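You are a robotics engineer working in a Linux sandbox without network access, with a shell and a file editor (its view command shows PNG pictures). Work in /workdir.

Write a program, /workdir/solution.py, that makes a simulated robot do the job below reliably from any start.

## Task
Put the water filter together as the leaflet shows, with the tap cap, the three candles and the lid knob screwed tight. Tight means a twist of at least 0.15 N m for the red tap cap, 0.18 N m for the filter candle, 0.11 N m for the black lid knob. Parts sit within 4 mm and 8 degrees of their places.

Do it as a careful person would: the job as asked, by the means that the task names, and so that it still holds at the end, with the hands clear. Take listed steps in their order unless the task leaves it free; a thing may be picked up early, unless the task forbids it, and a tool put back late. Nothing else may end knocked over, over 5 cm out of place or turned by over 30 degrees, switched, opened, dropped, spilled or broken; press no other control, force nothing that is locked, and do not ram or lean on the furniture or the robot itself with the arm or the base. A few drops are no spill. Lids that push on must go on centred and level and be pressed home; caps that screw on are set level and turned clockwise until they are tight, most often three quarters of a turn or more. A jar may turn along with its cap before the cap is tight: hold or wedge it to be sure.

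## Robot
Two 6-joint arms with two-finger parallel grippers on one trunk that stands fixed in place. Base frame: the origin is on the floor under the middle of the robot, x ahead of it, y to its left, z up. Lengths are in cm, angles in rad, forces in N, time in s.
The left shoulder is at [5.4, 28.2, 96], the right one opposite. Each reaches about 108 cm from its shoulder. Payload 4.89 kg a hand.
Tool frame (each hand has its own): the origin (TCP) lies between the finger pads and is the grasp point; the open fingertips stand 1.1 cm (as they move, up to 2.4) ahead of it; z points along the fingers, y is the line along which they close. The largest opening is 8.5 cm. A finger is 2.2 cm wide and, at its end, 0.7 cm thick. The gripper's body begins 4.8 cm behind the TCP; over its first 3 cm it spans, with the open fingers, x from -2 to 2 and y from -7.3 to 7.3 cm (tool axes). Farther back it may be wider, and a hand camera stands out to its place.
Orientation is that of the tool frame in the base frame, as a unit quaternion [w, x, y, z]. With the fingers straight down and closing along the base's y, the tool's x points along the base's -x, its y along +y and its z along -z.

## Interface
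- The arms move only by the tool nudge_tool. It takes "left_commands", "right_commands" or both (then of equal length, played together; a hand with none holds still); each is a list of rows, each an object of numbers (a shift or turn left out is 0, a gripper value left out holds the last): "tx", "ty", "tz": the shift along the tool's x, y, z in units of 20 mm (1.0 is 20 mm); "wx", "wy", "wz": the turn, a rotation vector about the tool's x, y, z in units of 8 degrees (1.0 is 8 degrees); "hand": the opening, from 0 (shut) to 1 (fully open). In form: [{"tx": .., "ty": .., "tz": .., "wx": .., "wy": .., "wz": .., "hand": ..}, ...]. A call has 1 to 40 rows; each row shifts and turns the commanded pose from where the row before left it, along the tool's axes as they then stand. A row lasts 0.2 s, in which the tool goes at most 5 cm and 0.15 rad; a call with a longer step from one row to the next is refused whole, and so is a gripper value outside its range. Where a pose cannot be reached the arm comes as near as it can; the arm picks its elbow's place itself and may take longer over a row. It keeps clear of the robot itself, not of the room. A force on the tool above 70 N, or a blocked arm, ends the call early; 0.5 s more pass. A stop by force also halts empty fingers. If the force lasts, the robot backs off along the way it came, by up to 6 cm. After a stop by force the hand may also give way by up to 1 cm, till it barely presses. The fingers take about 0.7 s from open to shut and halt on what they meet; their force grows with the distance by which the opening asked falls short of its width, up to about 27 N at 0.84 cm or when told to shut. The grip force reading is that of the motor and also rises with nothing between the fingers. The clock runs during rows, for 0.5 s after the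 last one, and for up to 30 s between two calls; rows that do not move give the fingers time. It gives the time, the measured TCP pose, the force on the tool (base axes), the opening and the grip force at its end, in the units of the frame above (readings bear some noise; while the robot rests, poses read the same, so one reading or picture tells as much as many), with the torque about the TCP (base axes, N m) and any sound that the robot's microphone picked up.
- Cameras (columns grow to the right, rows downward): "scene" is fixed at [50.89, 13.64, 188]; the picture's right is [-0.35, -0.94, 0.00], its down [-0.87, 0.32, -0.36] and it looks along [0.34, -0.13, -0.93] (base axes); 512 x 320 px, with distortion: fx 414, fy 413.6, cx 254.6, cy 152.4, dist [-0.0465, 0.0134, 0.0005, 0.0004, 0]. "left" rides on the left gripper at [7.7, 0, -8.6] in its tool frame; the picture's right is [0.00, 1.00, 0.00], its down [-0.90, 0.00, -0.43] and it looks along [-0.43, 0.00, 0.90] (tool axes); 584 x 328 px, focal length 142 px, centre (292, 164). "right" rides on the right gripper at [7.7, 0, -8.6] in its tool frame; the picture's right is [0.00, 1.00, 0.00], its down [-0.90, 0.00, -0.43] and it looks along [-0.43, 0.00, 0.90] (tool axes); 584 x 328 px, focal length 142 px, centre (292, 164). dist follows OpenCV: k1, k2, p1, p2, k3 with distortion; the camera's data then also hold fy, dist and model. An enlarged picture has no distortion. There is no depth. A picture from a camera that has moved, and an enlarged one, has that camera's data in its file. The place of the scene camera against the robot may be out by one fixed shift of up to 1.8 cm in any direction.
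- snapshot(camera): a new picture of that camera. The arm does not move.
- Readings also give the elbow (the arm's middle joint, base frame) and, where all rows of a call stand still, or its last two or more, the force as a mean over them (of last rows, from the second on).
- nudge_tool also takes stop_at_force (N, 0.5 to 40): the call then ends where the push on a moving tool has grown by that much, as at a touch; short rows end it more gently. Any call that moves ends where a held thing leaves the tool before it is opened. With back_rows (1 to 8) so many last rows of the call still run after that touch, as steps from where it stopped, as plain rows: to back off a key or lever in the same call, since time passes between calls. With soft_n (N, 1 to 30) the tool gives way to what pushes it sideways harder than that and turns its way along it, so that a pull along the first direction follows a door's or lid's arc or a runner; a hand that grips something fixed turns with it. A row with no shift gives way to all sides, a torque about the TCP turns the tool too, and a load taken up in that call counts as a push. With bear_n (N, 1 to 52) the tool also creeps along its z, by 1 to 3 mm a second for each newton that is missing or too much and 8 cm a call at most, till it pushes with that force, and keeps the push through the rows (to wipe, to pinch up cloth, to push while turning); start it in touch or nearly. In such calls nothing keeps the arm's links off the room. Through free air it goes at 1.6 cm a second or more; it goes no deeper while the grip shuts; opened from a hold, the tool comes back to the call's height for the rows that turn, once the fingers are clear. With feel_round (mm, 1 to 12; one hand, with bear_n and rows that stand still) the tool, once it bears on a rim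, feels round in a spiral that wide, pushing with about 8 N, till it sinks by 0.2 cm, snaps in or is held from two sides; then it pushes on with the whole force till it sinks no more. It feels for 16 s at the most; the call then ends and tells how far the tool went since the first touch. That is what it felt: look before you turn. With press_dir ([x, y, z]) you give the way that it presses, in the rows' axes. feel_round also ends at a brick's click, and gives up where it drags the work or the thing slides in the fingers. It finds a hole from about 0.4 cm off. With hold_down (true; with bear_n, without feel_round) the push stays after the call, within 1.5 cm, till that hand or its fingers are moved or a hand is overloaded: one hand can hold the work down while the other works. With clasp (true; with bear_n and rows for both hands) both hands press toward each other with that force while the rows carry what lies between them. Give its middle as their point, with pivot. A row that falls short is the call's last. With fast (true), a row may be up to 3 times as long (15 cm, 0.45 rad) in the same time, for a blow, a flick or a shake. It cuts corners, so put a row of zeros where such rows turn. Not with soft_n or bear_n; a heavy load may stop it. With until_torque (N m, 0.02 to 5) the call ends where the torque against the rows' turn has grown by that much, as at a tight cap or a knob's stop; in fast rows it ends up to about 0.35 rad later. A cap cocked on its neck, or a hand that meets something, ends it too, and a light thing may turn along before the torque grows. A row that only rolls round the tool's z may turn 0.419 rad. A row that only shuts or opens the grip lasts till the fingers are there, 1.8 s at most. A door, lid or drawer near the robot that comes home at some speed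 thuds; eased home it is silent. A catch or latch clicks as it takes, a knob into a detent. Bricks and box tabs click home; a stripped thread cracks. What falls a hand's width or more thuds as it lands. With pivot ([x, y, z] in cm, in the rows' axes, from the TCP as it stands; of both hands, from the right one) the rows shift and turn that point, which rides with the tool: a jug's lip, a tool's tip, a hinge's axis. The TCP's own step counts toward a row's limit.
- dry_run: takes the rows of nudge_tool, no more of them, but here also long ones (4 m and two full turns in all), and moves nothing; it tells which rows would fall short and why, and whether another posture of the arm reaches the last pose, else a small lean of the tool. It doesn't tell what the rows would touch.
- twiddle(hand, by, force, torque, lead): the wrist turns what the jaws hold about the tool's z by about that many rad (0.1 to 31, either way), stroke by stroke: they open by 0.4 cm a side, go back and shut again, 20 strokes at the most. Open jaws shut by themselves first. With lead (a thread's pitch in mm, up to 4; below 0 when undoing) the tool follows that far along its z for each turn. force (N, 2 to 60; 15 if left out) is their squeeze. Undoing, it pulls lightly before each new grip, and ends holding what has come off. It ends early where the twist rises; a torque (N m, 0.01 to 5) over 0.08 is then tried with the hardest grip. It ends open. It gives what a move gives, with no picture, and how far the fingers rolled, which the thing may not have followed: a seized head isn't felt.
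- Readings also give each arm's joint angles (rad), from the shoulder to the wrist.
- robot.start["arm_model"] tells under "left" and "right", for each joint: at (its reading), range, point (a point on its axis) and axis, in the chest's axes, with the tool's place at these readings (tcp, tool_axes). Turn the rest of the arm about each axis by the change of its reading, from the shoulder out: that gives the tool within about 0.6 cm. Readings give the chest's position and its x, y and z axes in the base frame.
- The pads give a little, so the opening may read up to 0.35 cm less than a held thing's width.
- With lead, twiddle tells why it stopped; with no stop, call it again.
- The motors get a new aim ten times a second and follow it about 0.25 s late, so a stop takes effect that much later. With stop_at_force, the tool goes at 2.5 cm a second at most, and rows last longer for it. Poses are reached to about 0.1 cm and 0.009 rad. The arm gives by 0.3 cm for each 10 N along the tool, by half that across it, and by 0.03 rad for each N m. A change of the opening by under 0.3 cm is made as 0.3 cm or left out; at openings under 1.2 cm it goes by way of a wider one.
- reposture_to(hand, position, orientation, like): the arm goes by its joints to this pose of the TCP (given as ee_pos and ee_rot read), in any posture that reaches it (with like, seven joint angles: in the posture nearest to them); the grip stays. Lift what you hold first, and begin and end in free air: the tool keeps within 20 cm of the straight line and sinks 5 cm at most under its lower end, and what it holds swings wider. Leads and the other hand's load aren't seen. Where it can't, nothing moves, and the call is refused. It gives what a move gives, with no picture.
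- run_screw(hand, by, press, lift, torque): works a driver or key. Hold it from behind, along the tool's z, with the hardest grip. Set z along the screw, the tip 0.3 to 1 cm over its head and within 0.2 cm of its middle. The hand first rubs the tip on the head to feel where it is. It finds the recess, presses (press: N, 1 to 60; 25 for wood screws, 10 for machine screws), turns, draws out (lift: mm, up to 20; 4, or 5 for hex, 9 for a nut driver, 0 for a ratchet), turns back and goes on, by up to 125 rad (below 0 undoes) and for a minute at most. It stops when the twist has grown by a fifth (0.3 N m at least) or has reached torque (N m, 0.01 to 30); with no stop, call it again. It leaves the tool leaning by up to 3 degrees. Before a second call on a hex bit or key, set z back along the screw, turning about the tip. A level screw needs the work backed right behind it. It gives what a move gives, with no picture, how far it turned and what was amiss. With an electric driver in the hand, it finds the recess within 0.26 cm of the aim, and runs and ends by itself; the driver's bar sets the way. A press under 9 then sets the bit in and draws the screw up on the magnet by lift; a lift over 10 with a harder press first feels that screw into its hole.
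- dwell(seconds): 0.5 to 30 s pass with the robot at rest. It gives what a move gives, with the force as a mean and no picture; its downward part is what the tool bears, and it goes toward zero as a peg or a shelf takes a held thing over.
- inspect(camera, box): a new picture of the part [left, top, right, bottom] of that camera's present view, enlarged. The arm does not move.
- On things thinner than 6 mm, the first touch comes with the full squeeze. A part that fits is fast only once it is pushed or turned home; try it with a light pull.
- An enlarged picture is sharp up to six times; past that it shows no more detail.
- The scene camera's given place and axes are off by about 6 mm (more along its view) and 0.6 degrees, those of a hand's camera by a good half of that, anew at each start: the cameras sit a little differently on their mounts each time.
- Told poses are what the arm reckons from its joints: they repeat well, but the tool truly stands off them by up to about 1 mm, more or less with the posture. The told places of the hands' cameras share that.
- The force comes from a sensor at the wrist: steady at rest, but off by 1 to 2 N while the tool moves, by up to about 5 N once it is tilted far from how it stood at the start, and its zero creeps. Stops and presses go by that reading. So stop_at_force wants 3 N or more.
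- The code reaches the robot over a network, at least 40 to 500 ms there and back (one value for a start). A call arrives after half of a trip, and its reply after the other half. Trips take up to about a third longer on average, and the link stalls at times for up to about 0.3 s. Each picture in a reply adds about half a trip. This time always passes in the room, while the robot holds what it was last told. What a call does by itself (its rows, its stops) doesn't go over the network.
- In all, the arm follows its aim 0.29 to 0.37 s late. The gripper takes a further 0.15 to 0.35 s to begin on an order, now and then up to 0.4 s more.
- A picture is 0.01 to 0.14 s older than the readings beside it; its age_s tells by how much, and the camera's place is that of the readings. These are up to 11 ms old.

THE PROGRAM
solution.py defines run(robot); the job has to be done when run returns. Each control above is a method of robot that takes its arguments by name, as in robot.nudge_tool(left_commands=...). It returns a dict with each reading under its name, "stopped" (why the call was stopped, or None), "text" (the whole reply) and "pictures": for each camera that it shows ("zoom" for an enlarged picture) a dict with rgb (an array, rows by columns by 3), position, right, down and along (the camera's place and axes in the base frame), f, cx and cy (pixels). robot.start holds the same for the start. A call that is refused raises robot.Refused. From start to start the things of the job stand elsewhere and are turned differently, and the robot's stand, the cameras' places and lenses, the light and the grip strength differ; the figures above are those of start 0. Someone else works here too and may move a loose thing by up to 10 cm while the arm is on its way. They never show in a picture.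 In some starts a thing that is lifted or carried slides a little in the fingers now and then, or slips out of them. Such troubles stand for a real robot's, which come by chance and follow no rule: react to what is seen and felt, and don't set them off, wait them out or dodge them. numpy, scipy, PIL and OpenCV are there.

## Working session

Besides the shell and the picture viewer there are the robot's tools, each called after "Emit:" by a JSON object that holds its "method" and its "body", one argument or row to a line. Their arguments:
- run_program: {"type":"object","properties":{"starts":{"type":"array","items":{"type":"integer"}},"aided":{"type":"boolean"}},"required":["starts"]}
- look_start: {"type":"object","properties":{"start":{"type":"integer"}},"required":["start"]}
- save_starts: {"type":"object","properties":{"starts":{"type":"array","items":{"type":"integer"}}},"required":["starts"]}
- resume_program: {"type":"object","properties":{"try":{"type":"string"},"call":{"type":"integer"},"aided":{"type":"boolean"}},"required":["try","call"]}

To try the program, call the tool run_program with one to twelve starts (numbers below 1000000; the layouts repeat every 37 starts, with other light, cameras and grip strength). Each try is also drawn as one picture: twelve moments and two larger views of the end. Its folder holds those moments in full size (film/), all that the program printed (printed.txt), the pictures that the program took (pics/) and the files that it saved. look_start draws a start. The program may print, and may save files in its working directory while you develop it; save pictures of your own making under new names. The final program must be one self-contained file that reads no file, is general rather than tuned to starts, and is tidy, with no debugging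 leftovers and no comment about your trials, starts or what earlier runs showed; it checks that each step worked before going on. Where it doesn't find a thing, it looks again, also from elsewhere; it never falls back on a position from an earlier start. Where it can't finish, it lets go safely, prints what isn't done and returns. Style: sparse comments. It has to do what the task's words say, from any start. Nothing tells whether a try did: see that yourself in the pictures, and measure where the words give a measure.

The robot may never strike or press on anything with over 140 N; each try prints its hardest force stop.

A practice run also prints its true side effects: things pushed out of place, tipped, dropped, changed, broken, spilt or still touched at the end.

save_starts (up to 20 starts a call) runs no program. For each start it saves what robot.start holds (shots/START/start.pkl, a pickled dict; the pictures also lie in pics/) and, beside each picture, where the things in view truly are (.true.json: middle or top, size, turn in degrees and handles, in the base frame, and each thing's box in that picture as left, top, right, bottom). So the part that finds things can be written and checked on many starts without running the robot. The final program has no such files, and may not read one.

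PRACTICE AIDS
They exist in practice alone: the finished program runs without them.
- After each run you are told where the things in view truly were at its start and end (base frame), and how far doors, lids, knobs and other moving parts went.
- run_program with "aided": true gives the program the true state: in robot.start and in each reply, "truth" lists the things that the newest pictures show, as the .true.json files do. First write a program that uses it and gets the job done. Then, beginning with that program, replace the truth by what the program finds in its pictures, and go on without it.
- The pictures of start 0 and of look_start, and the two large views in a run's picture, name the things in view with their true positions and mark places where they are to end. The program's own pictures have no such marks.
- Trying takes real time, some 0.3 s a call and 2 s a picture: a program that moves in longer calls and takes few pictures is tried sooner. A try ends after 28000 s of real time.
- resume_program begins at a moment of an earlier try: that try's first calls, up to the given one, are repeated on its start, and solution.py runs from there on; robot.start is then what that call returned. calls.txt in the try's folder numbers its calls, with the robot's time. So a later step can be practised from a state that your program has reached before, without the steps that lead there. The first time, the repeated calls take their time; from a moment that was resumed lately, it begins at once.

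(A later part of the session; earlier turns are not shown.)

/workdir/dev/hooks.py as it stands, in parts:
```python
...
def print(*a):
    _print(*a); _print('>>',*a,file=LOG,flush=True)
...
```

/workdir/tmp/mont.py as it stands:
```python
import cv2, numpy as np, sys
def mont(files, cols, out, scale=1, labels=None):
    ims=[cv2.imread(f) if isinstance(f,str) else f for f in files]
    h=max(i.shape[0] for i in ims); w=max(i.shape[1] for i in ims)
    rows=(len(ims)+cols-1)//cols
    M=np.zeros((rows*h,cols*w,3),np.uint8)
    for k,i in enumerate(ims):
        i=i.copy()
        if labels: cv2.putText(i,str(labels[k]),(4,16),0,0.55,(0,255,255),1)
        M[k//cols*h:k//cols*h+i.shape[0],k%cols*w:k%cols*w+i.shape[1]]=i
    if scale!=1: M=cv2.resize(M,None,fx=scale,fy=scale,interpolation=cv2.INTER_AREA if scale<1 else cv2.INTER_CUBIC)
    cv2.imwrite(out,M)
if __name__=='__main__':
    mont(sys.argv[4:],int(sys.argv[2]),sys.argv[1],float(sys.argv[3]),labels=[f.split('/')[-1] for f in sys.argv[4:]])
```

Emit:
{"method": "run_program", "body": {
  "starts": [30,31,32,33,34,35,36,70001,412345,903210]
}}

```text
start 30: the program ran to its end; ended at 1439 s after 653 calls; force stops 0; side effects: none; picture: runs/066_start30/film.png
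truly, at the start (base frame, cm): steel lower tank middle [84.5, -3.3, 80.2], turned -88.0 degrees; orange valve pin middle [63.5, -6.0, 75.7], turned -90.0 degrees; mineral cartridge middle [64.2, -24.0, 77.4], turned -92.0 degrees; candle plate middle [90.7, 18.1, 75.6], turned -101.0 degrees; black washer middle [97.7, 35.6, 75.5], turned -109.0 degrees; black washer middle [91.6, 37.7, 75.5], turned -109.0 degrees; black washer middle [85.4, 39.7, 75.5], turned -109.0 degrees; yellow sealing ring middle [71.9, 34.9, 74.4], turned -91.0 degrees; clear upper tank middle [73.2, -46.4, 79.0], turned -90.0 degrees; blue sieve middle [90.1, -23.9, 74.9], turned -99.0 degrees; steel lid middle [71.7, 17.0, 76.1], turned -90.0 degrees; red tap cap middle [64.0, -14.0, 75.5], turned -75.0 degrees; filter candle middle [75.6, -15.9, 77.6], turned -99.0 degrees; filter candle middle [76.2, -22.9, 77.6], turned -76.0 degrees; filter candle middle [71.2, -31.7, 77.6], turned -114.0 degrees; black lid knob middle [88.7, -38.4, 75.2], turned -105.0 degrees
truly, at the end (base frame, cm): steel lower tank middle [84.1, -3.3, 80.2], turned -89.0 degrees; orange valve pin middle [74.8, -3.6, 80.3], turned -90.0 degrees; mineral cartridge middle [86.7, -3.1, 80.8], turned -81.0 degrees; candle plate middle [86.7, -3.2, 87.3], turned -89.0 degrees; black washer middle [84.6, 0.2, 87.2], turned -146.0 degrees; yellow sealing ring middle [86.6, -3.2, 87.4], turned 162.0 degrees; clear upper tank middle [86.8, -3.2, 92.9], turned -109.0 degrees; blue sieve middle [86.6, -3.1, 97.4], turned -82.0 degrees; steel lid middle [86.5, -3.2, 99.7], turned -108.0 degrees; red tap cap middle [74.7, -3.5, 81.0], turned -66.0 degrees; filter candle middle [84.7, 0.2, 91.1], turned -53.0 degrees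; filter candle middle [84.7, -6.7, 91.1], turned -29.0 degrees; filter candle middle [90.7, -3.2, 91.1], turned -47.0 degrees; black lid knob middle [86.5, -3.2, 101.7], turned -39.0 degrees
The filter is put together.

start 31: the program ran to its end; ended at 1334 s after 656 calls; force stops 0; side effects: none; picture: runs/066_start31/film.png
truly, at the start (base frame, cm): steel lower tank middle [81.1, -2.0, 80.2], turned -92.0 degrees; orange valve pin middle [77.4, -17.7, 75.7], turned -64.0 degrees; mineral cartridge middle [64.2, -27.2, 77.4], turned -85.0 degrees; candle plate middle [98.6, 18.9, 75.6], turned -90.0 degrees; black washer middle [102.8, 33.1, 75.5], turned -94.0 degrees; black washer middle [96.3, 33.5, 75.5], turned -94.0 degrees; black washer middle [89.8, 33.9, 75.5], turned -94.0 degrees; yellow sealing ring middle [74.3, 39.1, 74.4], turned -75.0 degrees; clear upper tank middle [73.4, -46.7, 79.0], turned -98.0 degrees; blue sieve middle [94.7, -23.3, 74.9], turned -84.0 degrees; steel lid middle [74.8, 16.5, 76.1], turned -90.0 degrees; red tap cap middle [66.2, -15.7, 75.5], turned -54.0 degrees; filter candle middle [73.2, -14.4, 77.6], turned -89.0 degrees; filter candle middle [74.0, -24.5, 77.6], turned -86.0 degrees; filter candle middle [78.1, -30.6, 77.6], turned -110.0 degrees; black lid knob middle [94.9, -36.7, 75.2], turned -120.0 degrees
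truly, at the end (base frame, cm): steel lower tank middle [80.8, -2.1, 80.2], turned -94.0 degrees; mineral cartridge middle [83.3, -2.3, 80.8], turned -68.0 degrees; candle plate middle [83.4, -2.3, 87.3], turned -95.0 degrees; black washer middle [81.6, 1.3, 87.2], turned -158.0 degrees; black washer middle [81.1, -5.7, 87.2], turned -53.0 degrees; yellow sealing ring middle [83.3, -2.3, 87.4], turned -174.0 degrees; clear upper tank middle [83.3, -2.4, 92.9], turned -85.0 degrees; blue sieve middle [83.2, -2.3, 97.4], turned -82.0 degrees; steel lid middle [83.1, -2.3, 99.7], turned -118.0 degrees; red tap cap middle [71.4, -1.4, 81.0], turned -54.0 degrees; filter candle middle [87.4, -2.6, 91.1], turned -47.0 degrees; filter candle middle [81.7, 1.3, 91.1], turned -33.0 degrees; filter candle middle [81.1, -5.6, 91.1], turned -46.0 degrees; black lid knob middle [83.1, -2.3, 101.7], turned -54.0 degrees
The filter is put together.

start 32: the program ran to its end; ended at 1331 s after 651 calls; force stops 0; side effects: none; picture: runs/066_start32/film.png
truly, at the start (base frame, cm): steel lower tank middle [86.6, -3.0, 80.2], turned -89.0 degrees; orange valve pin middle [67.9, -3.3, 75.7], turned -62.0 degrees; mineral cartridge middle [65.5, -25.2, 77.4], turned -66.0 degrees; candle plate middle [90.0, 18.0, 75.6], turned -84.0 degrees; black washer middle [100.7, 31.8, 75.5], turned -91.0 degrees; black washer middle [94.2, 31.9, 75.5], turned -91.0 degrees; black washer middle [87.7, 32.0, 75.5], turned -91.0 degrees; yellow sealing ring middle [69.8, 35.2, 74.4], turned -85.0 degrees; clear upper tank middle [73.6, -44.1, 79.0], turned -72.0 degrees; blue sieve middle [93.9, -21.3, 74.9], turned -89.0 degrees; steel lid middle [69.4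, 16.1, 76.1], turned -88.0 degrees; red tap cap middle [71.9, -8.1, 75.5], turned -76.0 degrees; filter candle middle [73.8, -17.1, 77.6], turned -100.0 degrees; filter candle middle [81.9, -21.9, 77.6], turned -104.0 degrees; filter candle middle [75.0, -24.0, 77.6], turned -95.0 degrees; black lid knob middle [89.9, -39.8, 75.2], turned -89.0 degrees
truly, at the end (base frame, cm): steel lower tank middle [86.4, -3.2, 80.2], turned -89.0 degrees; orange valve pin middle [76.9, -3.3, 80.3], turned -60.0 degrees; mineral cartridge middle [89.0, -3.1, 80.8], turned -52.0 degrees; candle plate middle [89.0, -3.1, 87.3], turned -91.0 degrees; black washer middle [87.1, 0.4, 87.2], turned -149.0 degrees; black washer middle [87.0, -6.5, 87.2], turned -168.0 degrees; black washer middle [92.9, -3.2, 87.2], turned -98.0 degrees; yellow sealing ring middle [88.9, -3.1, 87.4], turned 178.0 degrees; clear upper tank middle [89.0, -3.0, 92.9], turned -92.0 degrees; blue sieve middle [88.9, -3.2, 97.4], turned -82.0 degrees; steel lid middle [88.9, -3.3, 99.7], turned -115.0 degrees; red tap cap middle [77.0, -3.4, 81.0], turned -47.0 degrees; filter candle middle [93.0, -3.2, 91.1], turned -56.0 degrees; filter candle middle [87.0, -6.5, 91.1], turned -48.0 degrees; filter candle middle [87.1, 0.4, 91.1], turned -40.0 degrees; black lid knob middle [88.9, -3.3, 101.7], turned -22.0 degrees
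The filter is put together.

start 33: the program ran to its end; ended at 1417 s after 671 calls; force stops 0; side effects: none; picture: runs/066_start33/film.png
truly, at the start (base frame, cm): steel lower tank middle [85.2, -2.9, 80.2], turned -87.0 degrees; orange valve pin middle [67.8, -2.3, 75.7], turned -114.0 degrees; mineral cartridge middle [72.5, -27.9, 77.4], turned -102.0 degrees; candle plate middle [91.3, 18.7, 75.6], turned -102.0 degrees; black washer middle [97.1, 39.4, 75.5], turned -73.0 degrees; black washer middle [90.9, 37.6, 75.5], turned -73.0 degrees; black washer middle [84.7, 35.7, 75.5], turned -73.0 degrees; yellow sealing ring middle [70.7, 35.3, 74.4], turned -93.0 degrees; clear upper tank middle [77.2, -43.9, 79.0], turned -84.0 degrees; blue sieve middle [93.3, -24.3, 74.9], turned -86.0 degrees; steel lid middle [69.8, 16.0, 76.1], turned -95.0 degrees; red tap cap middle [66.5, -19.4, 75.5], turned -56.0 degrees; filter candle middle [78.2, -16.7, 77.6], turned -90.0 degrees; filter candle middle [78.5, -23.2, 77.6], turned -92.0 degrees; filter candle middle [80.5, -30.4, 77.6], turned -74.0 degrees; black lid knob middle [94.3, -36.2, 75.2], turned -72.0 degrees
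truly, at the end (base frame, cm): steel lower tank middle [83.1, -2.8, 80.2], turned -88.0 degrees; orange valve pin middle [73.6, -3.1, 80.3], turned -119.0 degrees; mineral cartridge middle [85.7, -2.7, 80.8], turned -87.0 degrees; candle plate middle [85.7, -2.7, 87.3], turned -87.0 degrees; black washer middle [83.5, 0.7, 87.2], turned -146.0 degrees; black washer middle [83.9, -6.2, 87.2], turned 180.0 degrees; black washer middle [89.7, -2.5, 87.2], turned -96.0 degrees; yellow sealing ring middle [85.7, -2.7, 87.4], turned 179.0 degrees; clear upper tank middle [85.8, -2.8, 92.9], turned -95.0 degrees; blue sieve middle [85.8, -2.8, 97.4], turned -71.0 degrees; steel lid middle [85.7, -2.7, 99.7], turned -114.0 degrees; red tap cap middle [73.7, -3.1, 81.0], turned -46.0 degrees; filter candle middle [89.7, -2.5, 91.1], turned -85.0 degrees; filter candle middle [83.5, 0.7, 91.1], turned -33.0 degrees; filter candle middle [83.9, -6.3, 91.1], turned -60.0 degrees; black lid knob middle [85.7, -2.7, 101.7], turned 0.0 degrees
The filter is put together.

start 34: the program ran to its end; ended at 1567 s after 702 calls; force stops 0; side effects: none; picture: runs/066_start34/film.png
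truly, at the start (base frame, cm): steel lower tank middle [87.5, -1.8, 80.2], turned -93.0 degrees; orange valve pin middle [65.7, 1.0, 75.7], turned -111.0 degrees; mineral cartridge middle [72.2, -31.5, 77.4], turned -74.0 degrees; candle plate middle [93.5, 20.4, 75.6], turned -91.0 degrees; black washer middle [102.7, 35.3, 75.5], turned -92.0 degrees; black washer middle [96.2, 35.6, 75.5], turned -92.0 degrees; black washer middle [89.7, 35.9, 75.5], turned -92.0 degrees; yellow sealing ring middle [73.3, 40.1, 74.4], turned -79.0 degrees; clear upper tank middle [70.1, -44.0, 79.0], turned -88.0 degrees; blue sieve middle [95.4, -21.2, 74.9], turned -84.0 degrees; steel lid middle [69.7, 17.0, 76.1], turned -82.0 degrees; red tap cap middle [67.2, -15.3, 75.5], turned -55.0 degrees; filter candle middle [75.2, -16.4, 77.6], turned -83.0 degrees; filter candle middle [82.9, -16.3, 77.6], turned -82.0 degrees; filter candle middle [82.3, -28.9, 77.6], turned -103.0 degrees; black lid knob middle [90.7, -33.9, 75.2], turned -57.0 degrees
truly, at the end (base frame, cm): steel lower tank middle [86.8, -1.8, 80.2], turned -90.0 degrees; orange valve pin middle [77.4, -1.7, 80.3], turned -114.0 degrees; mineral cartridge middle [89.4, -1.8, 80.8], turned -113.0 degrees; candle plate middle [89.3, -1.8, 87.3], turned -91.0 degrees; black washer middle [87.4, 1.6, 87.2], turned -146.0 degrees; black washer middle [87.2, -5.2, 87.2], turned -178.0 degrees; black washer middle [93.3, -1.9, 87.2], turned -94.0 degrees; yellow sealing ring middle [89.3, -1.8, 87.4], turned -174.0 degrees; clear upper tank middle [89.2, -1.9, 92.9], turned -88.0 degrees; blue sieve middle [89.2, -1.9, 97.4], turned -63.0 degrees; steel lid middle [89.2, -1.9, 99.7], turned -92.0 degrees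; red tap cap middle [77.4, -1.7, 81.0], turned -88.0 degrees; filter candle middle [93.3, -1.9, 91.1], turned -35.0 degrees; filter candle middle [87.3, -5.3, 91.1], turned -28.0 degrees; filter candle middle [87.4, 1.7, 91.1], turned -46.0 degrees; black lid knob middle [89.2, -1.9, 101.7], turned 15.0 degrees
Setback: stopped in row 14 (left hand): the held thing left the tool; the commanded pose is now the measured one.
The filter is put together.

start 35: the program ran to its end; ended at 1404 s after 662 calls; force stops 0; side effects: none; picture: runs/066_start35/film.png
truly, at the start (base frame, cm): steel lower tank middle [85.1, -2.9, 80.2], turned -83.0 degrees; orange valve pin middle [69.9, -15.4, 75.7], turned -106.0 degrees; mineral cartridge middle [71.0, -29.4, 77.4], turned -122.0 degrees; candle plate middle [94.7, 17.9, 75.6], turned -81.0 degrees; black washer middle [105.2, 37.5, 75.5], turned -73.0 degrees; black washer middle [99.0, 35.6, 75.5], turned -73.0 degrees; black washer middle [92.8, 33.8, 75.5], turned -73.0 degrees; yellow sealing ring middle [71.9, 40.2, 74.4], turned -113.0 degrees; clear upper tank middle [71.3, -45.5, 79.0], turned -81.0 degrees; blue sieve middle [95.9, -23.9, 74.9], turned -90.0 degrees; steel lid middle [70.1, 16.5, 76.1], turned -92.0 degrees; red tap cap middle [63.7, -4.6, 75.5], turned -62.0 degrees; filter candle middle [76.9, -17.5, 77.6], turned -93.0 degrees; filter candle middle [82.4, -19.1, 77.6], turned -95.0 degrees; filter candle middle [70.2, -20.5, 77.6], turned -87.0 degrees; black lid knob middle [91.8, -37.4, 75.2], turned -66.0 degrees
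truly, at the end (base frame, cm): steel lower tank middle [84.6, -3.0, 80.2], turned -86.0 degrees; orange valve pin middle [75.2, -3.7, 80.3], turned -31.0 degrees; mineral cartridge middle [87.2, -2.8, 80.8], turned -123.0 degrees; candle plate middle [87.2, -2.9, 87.3], turned -86.0 degrees; black washer middle [85.1, 0.4, 87.2], turned -146.0 degrees; black washer middle [85.5, -6.5, 87.2], turned 180.0 degrees; black washer middle [91.2, -2.6, 87.2], turned -86.0 degrees; yellow sealing ring middle [87.1, -2.8, 87.4], turned 156.0 degrees; clear upper tank middle [87.1, -2.9, 92.9], turned -99.0 degrees; blue sieve middle [87.0, -3.0, 97.4], turned -67.0 degrees; steel lid middle [87.1, -3.0, 99.7], turned -101.0 degrees; red tap cap middle [75.2, -3.7, 81.0], turned -79.0 degrees; filter candle middle [85.0, 0.5, 91.1], turned -48.0 degrees; filter candle middle [85.5, -6.4, 91.1], turned -52.0 degrees; filter candle middle [91.2, -2.6, 91.1], turned -41.0 degrees; black lid knob middle [87.1, -3.0, 101.7], turned 8.0 degrees
Setback: the fingers do not stand round the cartridge.
The filter is put together.

start 36: the program ran to its end; ended at 1480 s after 686 calls; force stops 0; side effects: none; picture: runs/066_start36/film.png
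truly, at the start (base frame, cm): steel lower tank middle [87.4, -2.4, 80.2], turned -95.0 degrees; orange valve pin middle [63.0, 3.1, 75.7], turned -115.0 degrees; mineral cartridge middle [71.7, -23.0, 77.4], turned -80.0 degrees; candle plate middle [90.9, 18.4, 75.6], turned -105.0 degrees; black washer middle [98.8, 36.0, 75.5], turned -85.0 degrees; black washer middle [92.3, 35.5, 75.5], turned -85.0 degrees; black washer middle [85.8, 34.9, 75.5], turned -85.0 degrees; yellow sealing ring middle [71.3, 40.0, 74.4], turned -98.0 degrees; clear upper tank middle [73.9, -44.4, 79.0], turned -60.0 degrees; blue sieve middle [92.5, -24.1, 74.9], turned -93.0 degrees; steel lid middle [69.2, 18.1, 76.1], turned -90.0 degrees; red tap cap middle [63.6, -17.0, 75.5], turned -121.0 degrees; filter candle middle [68.1, -2.7, 77.6], turned -119.0 degrees; filter candle middle [75.6, -16.7, 77.6], turned -94.0 degrees; filter candle middle [78.5, -25.9, 77.6], turned -74.0 degrees; black lid knob middle [88.3, -39.0, 75.2], turned -70.0 degrees
truly, at the end (base frame, cm): steel lower tank middle [87.2, -2.4, 80.2], turned -96.0 degrees; orange valve pin middle [77.9, -1.4, 80.3], turned -106.0 degrees; mineral cartridge middle [89.8, -2.7, 80.8], turned -68.0 degrees; candle plate middle [89.9, -2.7, 87.3], turned -101.0 degrees; black washer middle [88.6, 1.1, 87.2], turned -161.0 degrees; black washer middle [87.2, -5.7, 87.2], turned 175.0 degrees; black washer middle [93.8, -3.5, 87.2], turned -101.0 degrees; yellow sealing ring middle [89.7, -2.7, 87.4], turned 170.0 degrees; clear upper tank middle [89.8, -2.7, 92.9], turned -60.0 degrees; blue sieve middle [89.8, -2.7, 97.4], turned -74.0 degrees; steel lid middle [89.7, -2.8, 99.7], turned -98.0 degrees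; red tap cap middle [77.9, -1.4, 81.0], turned -124.0 degrees; filter candle middle [93.8, -3.4, 91.1], turned -94.0 degrees; filter candle middle [88.5, 1.1, 91.1], turned -50.0 degrees; filter candle middle [87.3, -5.7, 91.1], turned -16.0 degrees; black lid knob middle [89.7, -2.8, 101.7], turned 3.0 degrees
Setback: the lid has slipped out of the fingers.
Setback: stopped in row 7 (right hand): the held thing left the tool; the commanded pose is now the measured one.
The filter is put together.

start 70001: the program ran to its end; ended at 1351 s after 647 calls; force stops 0; side effects: none; picture: runs/066_start70001/film.png
truly, at the start (base frame, cm): steel lower tank middle [87.5, -1.8, 80.2], turned -92.0 degrees; orange valve pin middle [65.7, 1.0, 75.7], turned -111.0 degrees; mineral cartridge middle [72.2, -31.4, 77.4], turned -74.0 degrees; candle plate middle [93.5, 20.4, 75.6], turned -91.0 degrees; black washer middle [102.7, 35.4, 75.5], turned -92.0 degrees; black washer middle [96.2, 35.6, 75.5], turned -92.0 degrees; black washer middle [89.7, 35.9, 75.5], turned -92.0 degrees; yellow sealing ring middle [73.3, 40.2, 74.4], turned -79.0 degrees; clear upper tank middle [70.1, -43.9, 79.0], turned -88.0 degrees; blue sieve middle [95.4, -21.2, 74.9], turned -84.0 degrees; steel lid middle [69.7, 17.0, 76.1], turned -82.0 degrees; red tap cap middle [67.2, -15.3, 75.5], turned -55.0 degrees; filter candle middle [75.2, -16.3, 77.6], turned -83.0 degrees; filter candle middle [82.9, -16.3, 77.6], turned -82.0 degrees; filter candle middle [82.4, -28.8, 77.6], turned -103.0 degrees; black lid knob middle [90.7, -33.9, 75.2], turned -57.0 degrees
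truly, at the end (base frame, cm): steel lower tank middle [87.2, -1.8, 80.2], turned -97.0 degrees; orange valve pin middle [77.9, -0.8, 80.3], turned -120.0 degrees; mineral cartridge middle [89.8, -2.1, 80.8], turned 3.0 degrees; candle plate middle [89.9, -2.1, 87.3], turned -98.0 degrees; black washer middle [88.4, 1.5, 87.2], turned -160.0 degrees; black washer middle [87.3, -5.3, 87.2], turned 175.0 degrees; black washer middle [93.8, -2.7, 87.2], turned -101.0 degrees; yellow sealing ring middle [89.8, -2.2, 87.4], turned -165.0 degrees; clear upper tank middle [89.8, -2.1, 92.9], turned -88.0 degrees; blue sieve middle [89.8, -2.0, 97.4], turned -63.0 degrees; steel lid middle [89.7, -2.0, 99.7], turned -93.0 degrees; red tap cap middle [77.9, -0.8, 81.0], turned -89.0 degrees; filter candle middle [93.8, -2.7, 91.1], turned -45.0 degrees; filter candle middle [87.4, -5.3, 91.1], turned -29.0 degrees; filter candle middle [88.4, 1.6, 91.1], turned -51.0 degrees; black lid knob middle [89.7, -2.0, 101.7], turned 13.0 degrees
The filter is put together.

start 412345: the program ran to its end; ended at 1518 s after 691 calls; force stops 0; side effects: none; picture: runs/066_start412345/film.png
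truly, at the start (base frame, cm): steel lower tank middle [81.1, -1.8, 80.2], turned -88.0 degrees; orange valve pin middle [64.5, -8.7, 75.7], turned -59.0 degrees; mineral cartridge middle [68.9, -22.5, 77.4], turned -124.0 degrees; candle plate middle [92.0, 18.1, 75.6], turned -86.0 degrees; black washer middle [102.4, 39.0, 75.5], turned -65.0 degrees; black washer middle [96.5, 36.3, 75.5], turned -65.0 degrees; black washer middle [90.6, 33.5, 75.5], turned -65.0 degrees; yellow sealing ring middle [71.7, 40.8, 74.4], turned -74.0 degrees; clear upper tank middle [75.6, -45.8, 79.0], turned -65.0 degrees; blue sieve middle [93.0, -22.3, 74.9], turned -101.0 degrees; steel lid middle [69.4, 17.4, 76.1], turned -87.0 degrees; red tap cap middle [65.2, -15.5, 75.5], turned -126.0 degrees; filter candle middle [79.5, -15.3, 77.6], turned -110.0 degrees; filter candle middle [77.0, -22.7, 77.6], turned -69.0 degrees; filter candle middle [75.0, -30.6, 77.6], turned -104.0 degrees; black lid knob middle [100.5, -37.6, 75.2], turned -59.0 degrees
truly, at the end (base frame, cm): steel lower tank middle [80.8, -2.0, 80.2], turned -90.0 degrees; orange valve pin middle [71.4, -1.9, 80.3], turned -56.0 degrees; mineral cartridge middle [83.4, -2.0, 80.8], turned -113.0 degrees; candle plate middle [83.5, -2.0, 87.3], turned -91.0 degrees; black washer middle [81.5, 1.5, 87.2], turned -149.0 degrees; black washer middle [81.4, -5.4, 87.2], turned 156.0 degrees; black washer middle [87.4, -2.0, 87.2], turned -96.0 degrees; yellow sealing ring middle [83.3, -2.0, 87.4], turned -166.0 degrees; clear upper tank middle [83.4, -2.0, 92.9], turned -53.0 degrees; blue sieve middle [83.4, -2.0, 97.4], turned -102.0 degrees; steel lid middle [83.4, -2.0, 99.7], turned -117.0 degrees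; red tap cap middle [71.4, -1.9, 81.0], turned -153.0 degrees; filter candle middle [81.4, -5.4, 91.1], turned -107.0 degrees; filter candle middle [81.5, 1.5, 91.1], turned -21.0 degrees; filter candle middle [87.5, -2.0, 91.1], turned -20.0 degrees; black lid knob middle [83.4, -2.0, 101.7], turned -23.0 degrees
Setback: stopped in row 6 (right hand): the held thing left the tool; the commanded pose is now the measured one.
The filter is put together.

start 903210: the program ran to its end; ended at 1405 s after 654 calls; force stops 0; side effects: none; picture: runs/066_start903210/film.png
truly, at the start (base frame, cm): steel lower tank middle [82.1, -3.1, 80.2], turned -94.0 degrees; orange valve pin middle [72.3, -14.8, 75.7], turned -70.0 degrees; mineral cartridge middle [71.7, -26.9, 77.4], turned -105.0 degrees; candle plate middle [89.9, 18.6, 75.6], turned -85.0 degrees; black washer middle [109.6, 34.5, 75.5], turned -82.0 degrees; black washer middle [103.1, 33.5, 75.5], turned -82.0 degrees; black washer middle [96.7, 32.6, 75.5], turned -82.0 degrees; yellow sealing ring middle [74.6, 39.7, 74.4], turned -81.0 degrees; clear upper tank middle [83.0, -48.2, 79.0], turned -78.0 degrees; blue sieve middle [91.9, -21.6, 74.9], turned -92.0 degrees; steel lid middle [69.7, 17.9, 76.1], turned -90.0 degrees; red tap cap middle [62.7, -10.4, 75.5], turned -95.0 degrees; filter candle middle [80.0, -16.4, 77.6], turned -74.0 degrees; filter candle middle [80.2, -24.1, 77.6], turned -76.0 degrees; filter candle middle [83.7, -33.5, 77.6], turned -107.0 degrees; black lid knob middle [94.2, -35.2, 75.2], turned -80.0 degrees
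truly, at the end (base frame, cm): steel lower tank middle [88.6, -0.9, 80.2], turned -96.0 degrees; orange valve pin middle [79.3, 0.0, 80.3], turned -59.0 degrees; mineral cartridge middle [91.2, -1.2, 80.8], turned -91.0 degrees; candle plate middle [91.2, -1.1, 87.3], turned -102.0 degrees; black washer middle [90.0, 2.7, 87.2], turned -163.0 degrees; black washer middle [88.5, -4.1, 87.2], turned 172.0 degrees; black washer middle [95.1, -1.9, 87.2], turned -104.0 degrees; yellow sealing ring middle [91.2, -1.1, 87.4], turned -175.0 degrees; clear upper tank middle [91.2, -1.1, 92.9], turned -67.0 degrees; blue sieve middle [91.2, -1.0, 97.4], turned -78.0 degrees; steel lid middle [91.1, -1.1, 99.7], turned -107.0 degrees; red tap cap middle [79.3, 0.0, 81.0], turned -115.0 degrees; filter candle middle [95.1, -1.9, 91.1], turned -29.0 degrees; filter candle middle [90.0, 2.7, 91.1], turned -27.0 degrees; filter candle middle [88.6, -4.1, 91.1], turned -7.0 degrees; black lid knob middle [91.1, -1.1, 101.7], turned -14.0 degrees
The filter is put together.
```

```bash
cd /workdir && cmp solution.py tmp/solution_065.py && cmp solution.py runs/066_start30/solution.py && echo "solution.py unchanged"
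for n in 30 31; do echo == $n; ls runs/066_start$n/pics | grep -v json | wc -l; ls runs/066_start$n/pics | grep -v json | tr '\n' ' ' | cut -c1-1500; echo; done
grep inspect runs/066_start31/calls.txt | awk '{printf "%s ",$1}' | cut -c1-600
python3 - <<'E'
import numpy as np
# tank middle x, y, yaw | plate, ring, upper, sieve, lid, knob, cartridge | cap
R={30:((84.1,-3.3,-89),[(86.7,-3.2),(86.6,-3.2),(86.8,-3.2),(86.6,-3.1),(86.5,-3.2),(86.5,-3.2),(86.7,-3.1)],(74.7,-3.5)),
31:((80.8,-2.1,-94),[(83.4,-2.3),(83.3,-2.3),(83.3,-2.4),(83.2,-2.3),(83.1,-2.3),(83.1,-2.3),(83.3,-2.3)],(71.4,-1.4)),
32:((86.4,-3.2,-89),[(89,-3.1),(88.9,-3.1),(89,-3),(88.9,-3.2),(88.9,-3.3),(88.9,-3.3),(89,-3.1)],(77,-3.4)),
33:((83.1,-2.8,-88),[(85.7,-2.7),(85.7,-2.7),(85.8,-2.8),(85.8,-2.8),(85.7,-2.7),(85.7,-2.7),(85.7,-2.7)],(73.7,-3.1)),
34:((86.8,-1.8,-90),[(89.3,-1.8),(89.3,-1.8),(89.2,-1.9),(89.2,-1.9),(89.2,-1.9),(89.2,-1.9),(89.4,-1.8)],(77.4,-1.7)),
35:((84.6,-3,-86),[(87.2,-2.9),(87.1,-2.8),(87.1,-2.9),(87,-3),(87.1,-3),(87.1,-3),(87.2,-2.8)],(75.2,-3.7)),
36:((87.2,-2.4,-96),[(89.9,-2.7),(89.7,-2.7),(89.8,-2.7),(89.8,-2.7),(89.7,-2.8),(89.7,-2.8),(89.8,-2.7)],(77.9,-1.4)),
70001:((87.2,-1.8,-97),[(89.9,-2.1),(89.8,-2.2),(89.8,-2.1),(89.8,-2),(89.7,-2),(89.7,-2),(89.8,-2.1)],(77.9,-.8)),
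412345:((80.8,-2,-90),[(83.5,-2),(83.3,-2),(83.4,-2),(83.4,-2),(83.4,-2),(83.4,-2),(83.4,-2)],(71.4,-1.9)),
903210:((88.6,-.9,-96),[(91.2,-1.1),(91.2,-1.1),(91.2,-1.1),(91.2,-1),(91.1,-1.1),(91.1,-1.1),(91.2,-1.2)],(79.3,0))}
print()
for n,((x,y,a),P,c) in R.items():
    h=np.array([np.cos(np.radians(a+90)),np.sin(np.radians(a+90))]); ax=np.array([x,y])+2.55*h
    print(n,'worst off axis %.2f cm, cap %.2f cm'%(np.linalg.norm(np.array(P)-ax,axis=1).max(),np.linalg.norm(c-(ax-11.92*h))))
E
```

```text
solution.py unchanged
== 30
187
000_left.png 000_right.png 000_scene.png 005_zoom.png 006_zoom.png 007_zoom.png 011_zoom.png 012_zoom.png 013_zoom.png 016_zoom.png 018_zoom.png 021_zoom.png 023_zoom.png 027_zoom.png 030_zoom.png 032_zoom.png 035_zoom.png 038_zoom.png 039_zoom.png 040_zoom.png 042_zoom.png 045_zoom.png 046_zoom.png 051_zoom.png 054_zoom.png 057_zoom.png 059_zoom.png 066_zoom.png 069_zoom.png 071_zoom.png 072_zoom.png 077_zoom.png 081_zoom.png 083_zoom.png 086_zoom.png 095_zoom.png 100_zoom.png 110_zoom.png 120_zoom.png 130_zoom.png 140_zoom.png 150_zoom.png 161_zoom.png 163_zoom.png 165_zoom.png 166_zoom.png 169_zoom.png 173_zoom.png 176_zoom.png 178_zoom.png 193_zoom.png 196_zoom.png 198_zoom.png 199_zoom.png 201_zoom.png 202_zoom.png 206_zoom.png 209_zoom.png 211_zoom.png 213_zoom.png 220_zoom.png 222_zoom.png 223_zoom.png 225_zoom.png 226_zoom.png 228_zoom.png 229_zoom.png 232_zoom.png 236_zoom.png 238_zoom.png 240_zoom.png 246_zoom.png 247_zoom.png 249_zoom.png 250_zoom.png 253_zoom.png 254_zoom.png 257_zoom.png 260_zoom.png 262_zoom.png 264_zoom.png 271_zoom.png 272_zoom.png 274_zoom.png 275_zoom.png 277_zoom.png 280_zoom.png 283_zoom.png 286_zoom.png 288_zoom.png 289_zoom.png 295_zoom.png 296_zoom.png 299_zoom.png 300_zoom.png 303_zoom.png 304_zoom.png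 308_zoom.png 311_zoom.png 313_zoom.png 315_zoom.png 322_zoom.png 326_zoom.png 335_zoom.png 344_zoom.png 352_zoom.png 361_zoom.png 370_zoom.png 380_zoom.png 382_zoom.png 383_zoom.png 385_zoom.png 386_zoom.png 389_zoom.png 393_zoom.png 395

== 31
186
000_left.png 000_right.png 000_scene.png 005_zoom.png 006_zoom.png 007_zoom.png 011_zoom.png 012_zoom.png 013_zoom.png 016_zoom.png 018_zoom.png 021_zoom.png 023_zoom.png 027_zoom.png 030_zoom.png 032_zoom.png 035_zoom.png 038_zoom.png 039_zoom.png 040_zoom.png 042_zoom.png 045_zoom.png 046_zoom.png 051_zoom.png 054_zoom.png 057_zoom.png 059_zoom.png 066_zoom.png 068_zoom.png 071_zoom.png 072_zoom.png 077_zoom.png 080_zoom.png 083_zoom.png 085_zoom.png 094_zoom.png 099_zoom.png 109_zoom.png 119_zoom.png 129_zoom.png 139_zoom.png 148_zoom.png 159_zoom.png 161_zoom.png 163_zoom.png 164_zoom.png 169_zoom.png 172_zoom.png 176_zoom.png 178_zoom.png 192_zoom.png 195_zoom.png 197_zoom.png 198_zoom.png 201_zoom.png 202_zoom.png 205_zoom.png 208_zoom.png 210_zoom.png 212_zoom.png 219_zoom.png 221_zoom.png 222_zoom.png 224_zoom.png 225_zoom.png 227_zoom.png 228_zoom.png 232_zoom.png 236_zoom.png 238_zoom.png 240_zoom.png 246_zoom.png 247_zoom.png 249_zoom.png 250_zoom.png 253_zoom.png 254_zoom.png 257_zoom.png 260_zoom.png 262_zoom.png 264_zoom.png 271_zoom.png 272_zoom.png 274_zoom.png 275_zoom.png 277_zoom.png 280_zoom.png 283_zoom.png 285_zoom.png 287_zoom.png 294_zoom.png 295_zoom.png 298_zoom.png 299_zoom.png 301_zoom.png 302_zoom.png 306_zoom.png 309_zoom.png 311_zoom.png 313_zoom.png 319_zoom.png 324_zoom.png 333_zoom.png 341_zoom.png 350_zoom.png 359_zoom.png 368_zoom.png 378_zoom.png 380_zoom.png 381_zoom.png 383_zoom.png 384_zoom.png 388_zoom.png 391_zoom.png 394_zoom.png 396

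4 5 6 9 10 11 13 15 17 19 22 24 26 28 30 31 32 34 36 37 41 44 46 48 54 56 58 59 63 66 68 70 77 81 89 97 105 113 121 131 133 135 136 140 143 146 148 161 164 166 167 169 170 173 176 178 180 186 188 189 191 192 194 195 199 202 204 206 212 213 215 216 218 219 222 225 227 229 235 236 238 239 241 244 247 249 251 257 258 261 262 264 265 268 271 273 275 281 285 293 301 309 317 325 335 337 338 340 341 345 348 350 352 358 362 370 378 386 394 402 412 414 415 417 418 422 425 427 429 435 439 447 455 463 471 479 489 492 494 495 499 502 504 506 512 515 517 520 523 525 527 533 535 537 538 541 544 546 548 554 

30 worst off axis 0.16 cm, cap 0.05 cm
31 worst off axis 0.24 cm, cap 0.07 cm
32 worst off axis 0.16 cm, cap 0.05 cm
33 worst off axis 0.18 cm, cap 0.04 cm
34 worst off axis 0.18 cm, cap 0.10 cm
35 worst off axis 0.23 cm, cap 0.07 cm
36 worst off axis 0.17 cm, cap 0.03 cm
70001 worst off axis 0.17 cm, cap 0.14 cm
412345 worst off axis 0.15 cm, cap 0.10 cm
903210 worst off axis 0.18 cm, cap 0.08 cm
```

View /workdir/runs/066_start31/film.png

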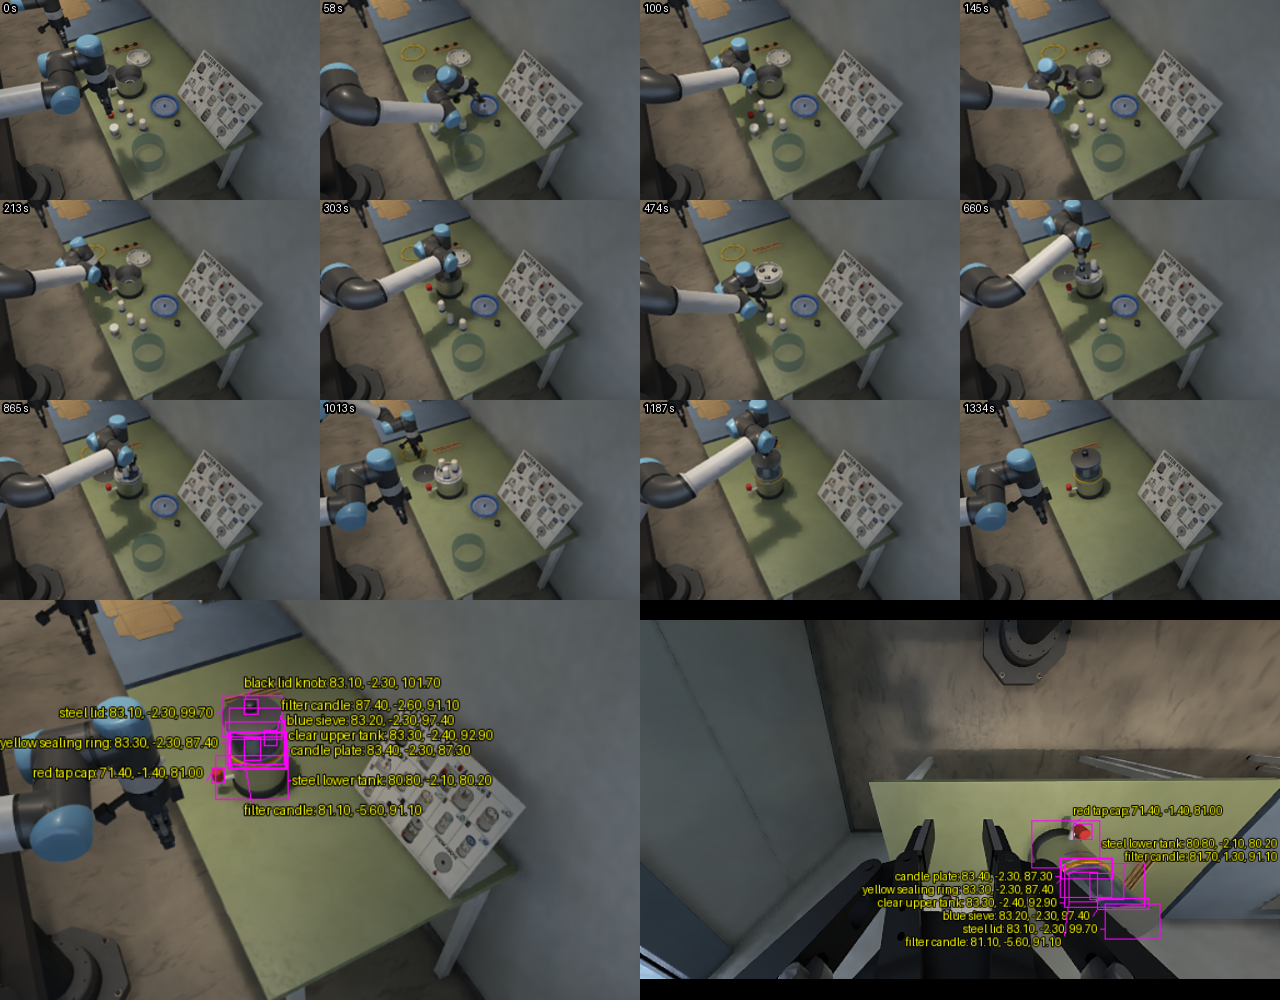

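```bash
cd /workdir && python3 tmp/mont.py tmp/m.png 2 1 runs/066_start31/pics/068_zoom.png runs/066_start31/pics/085_zoom.png runs/066_start31/pics/301_zoom.png runs/066_start30/pics/303_zoom.png; for n in 34 36 412345 35; do echo == $n; cat runs/066_start$n/printed.txt | cut -c1-160; ls runs/066_start$n/pics | grep -v json | wc -l; done
```

```text
== 34
Setback: stopped in row 14 (left hand): the held thing left the tool; the commanded pose is now the measured one.
The filter is put together.
205
== 36
Setback: the lid has slipped out of the fingers.
Setback: stopped in row 7 (right hand): the held thing left the tool; the commanded pose is now the measured one.
The filter is put together.
200
== 412345
Setback: stopped in row 6 (right hand): the held thing left the tool; the commanded pose is now the measured one.
The filter is put together.
199
== 35
Setback: the fingers do not stand round the cartridge.
The filter is put together.
193
```

View /workdir/tmp/m.png

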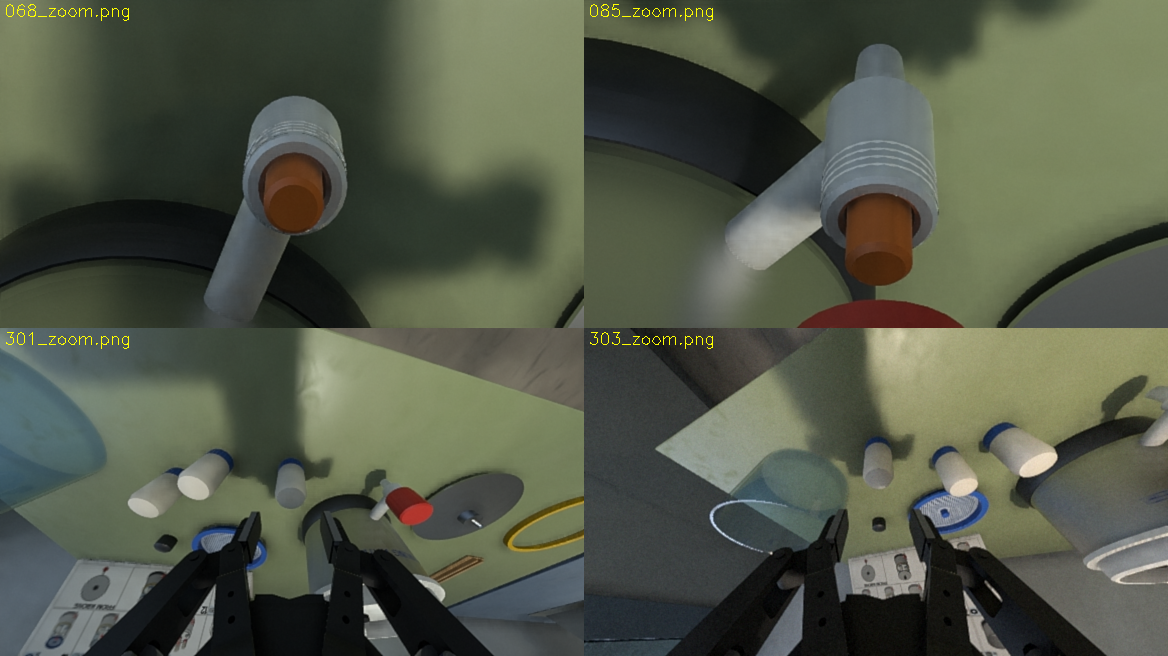

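```bash
cd /workdir && python3 tmp/mont.py tmp/m.png 2 1 runs/066_start31/pics/298_zoom.png runs/066_start30/pics/299_zoom.png runs/066_start31/pics/380_zoom.png runs/066_start30/pics/382_zoom.png
```

```text
(no output)
```

View /workdir/tmp/m.png

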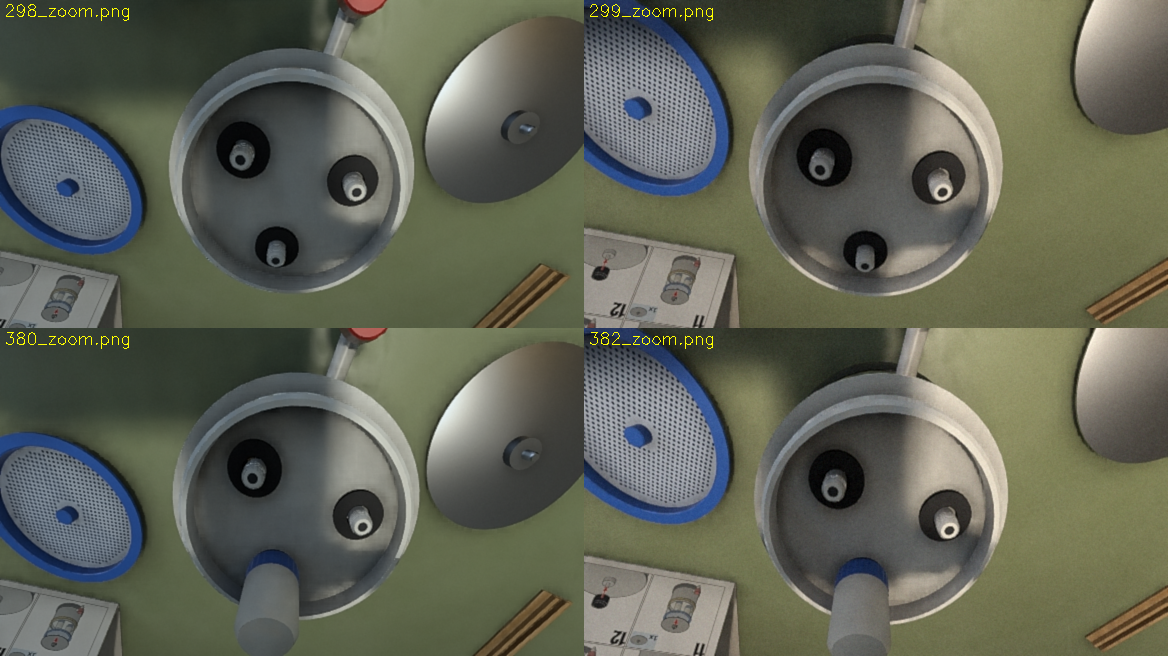

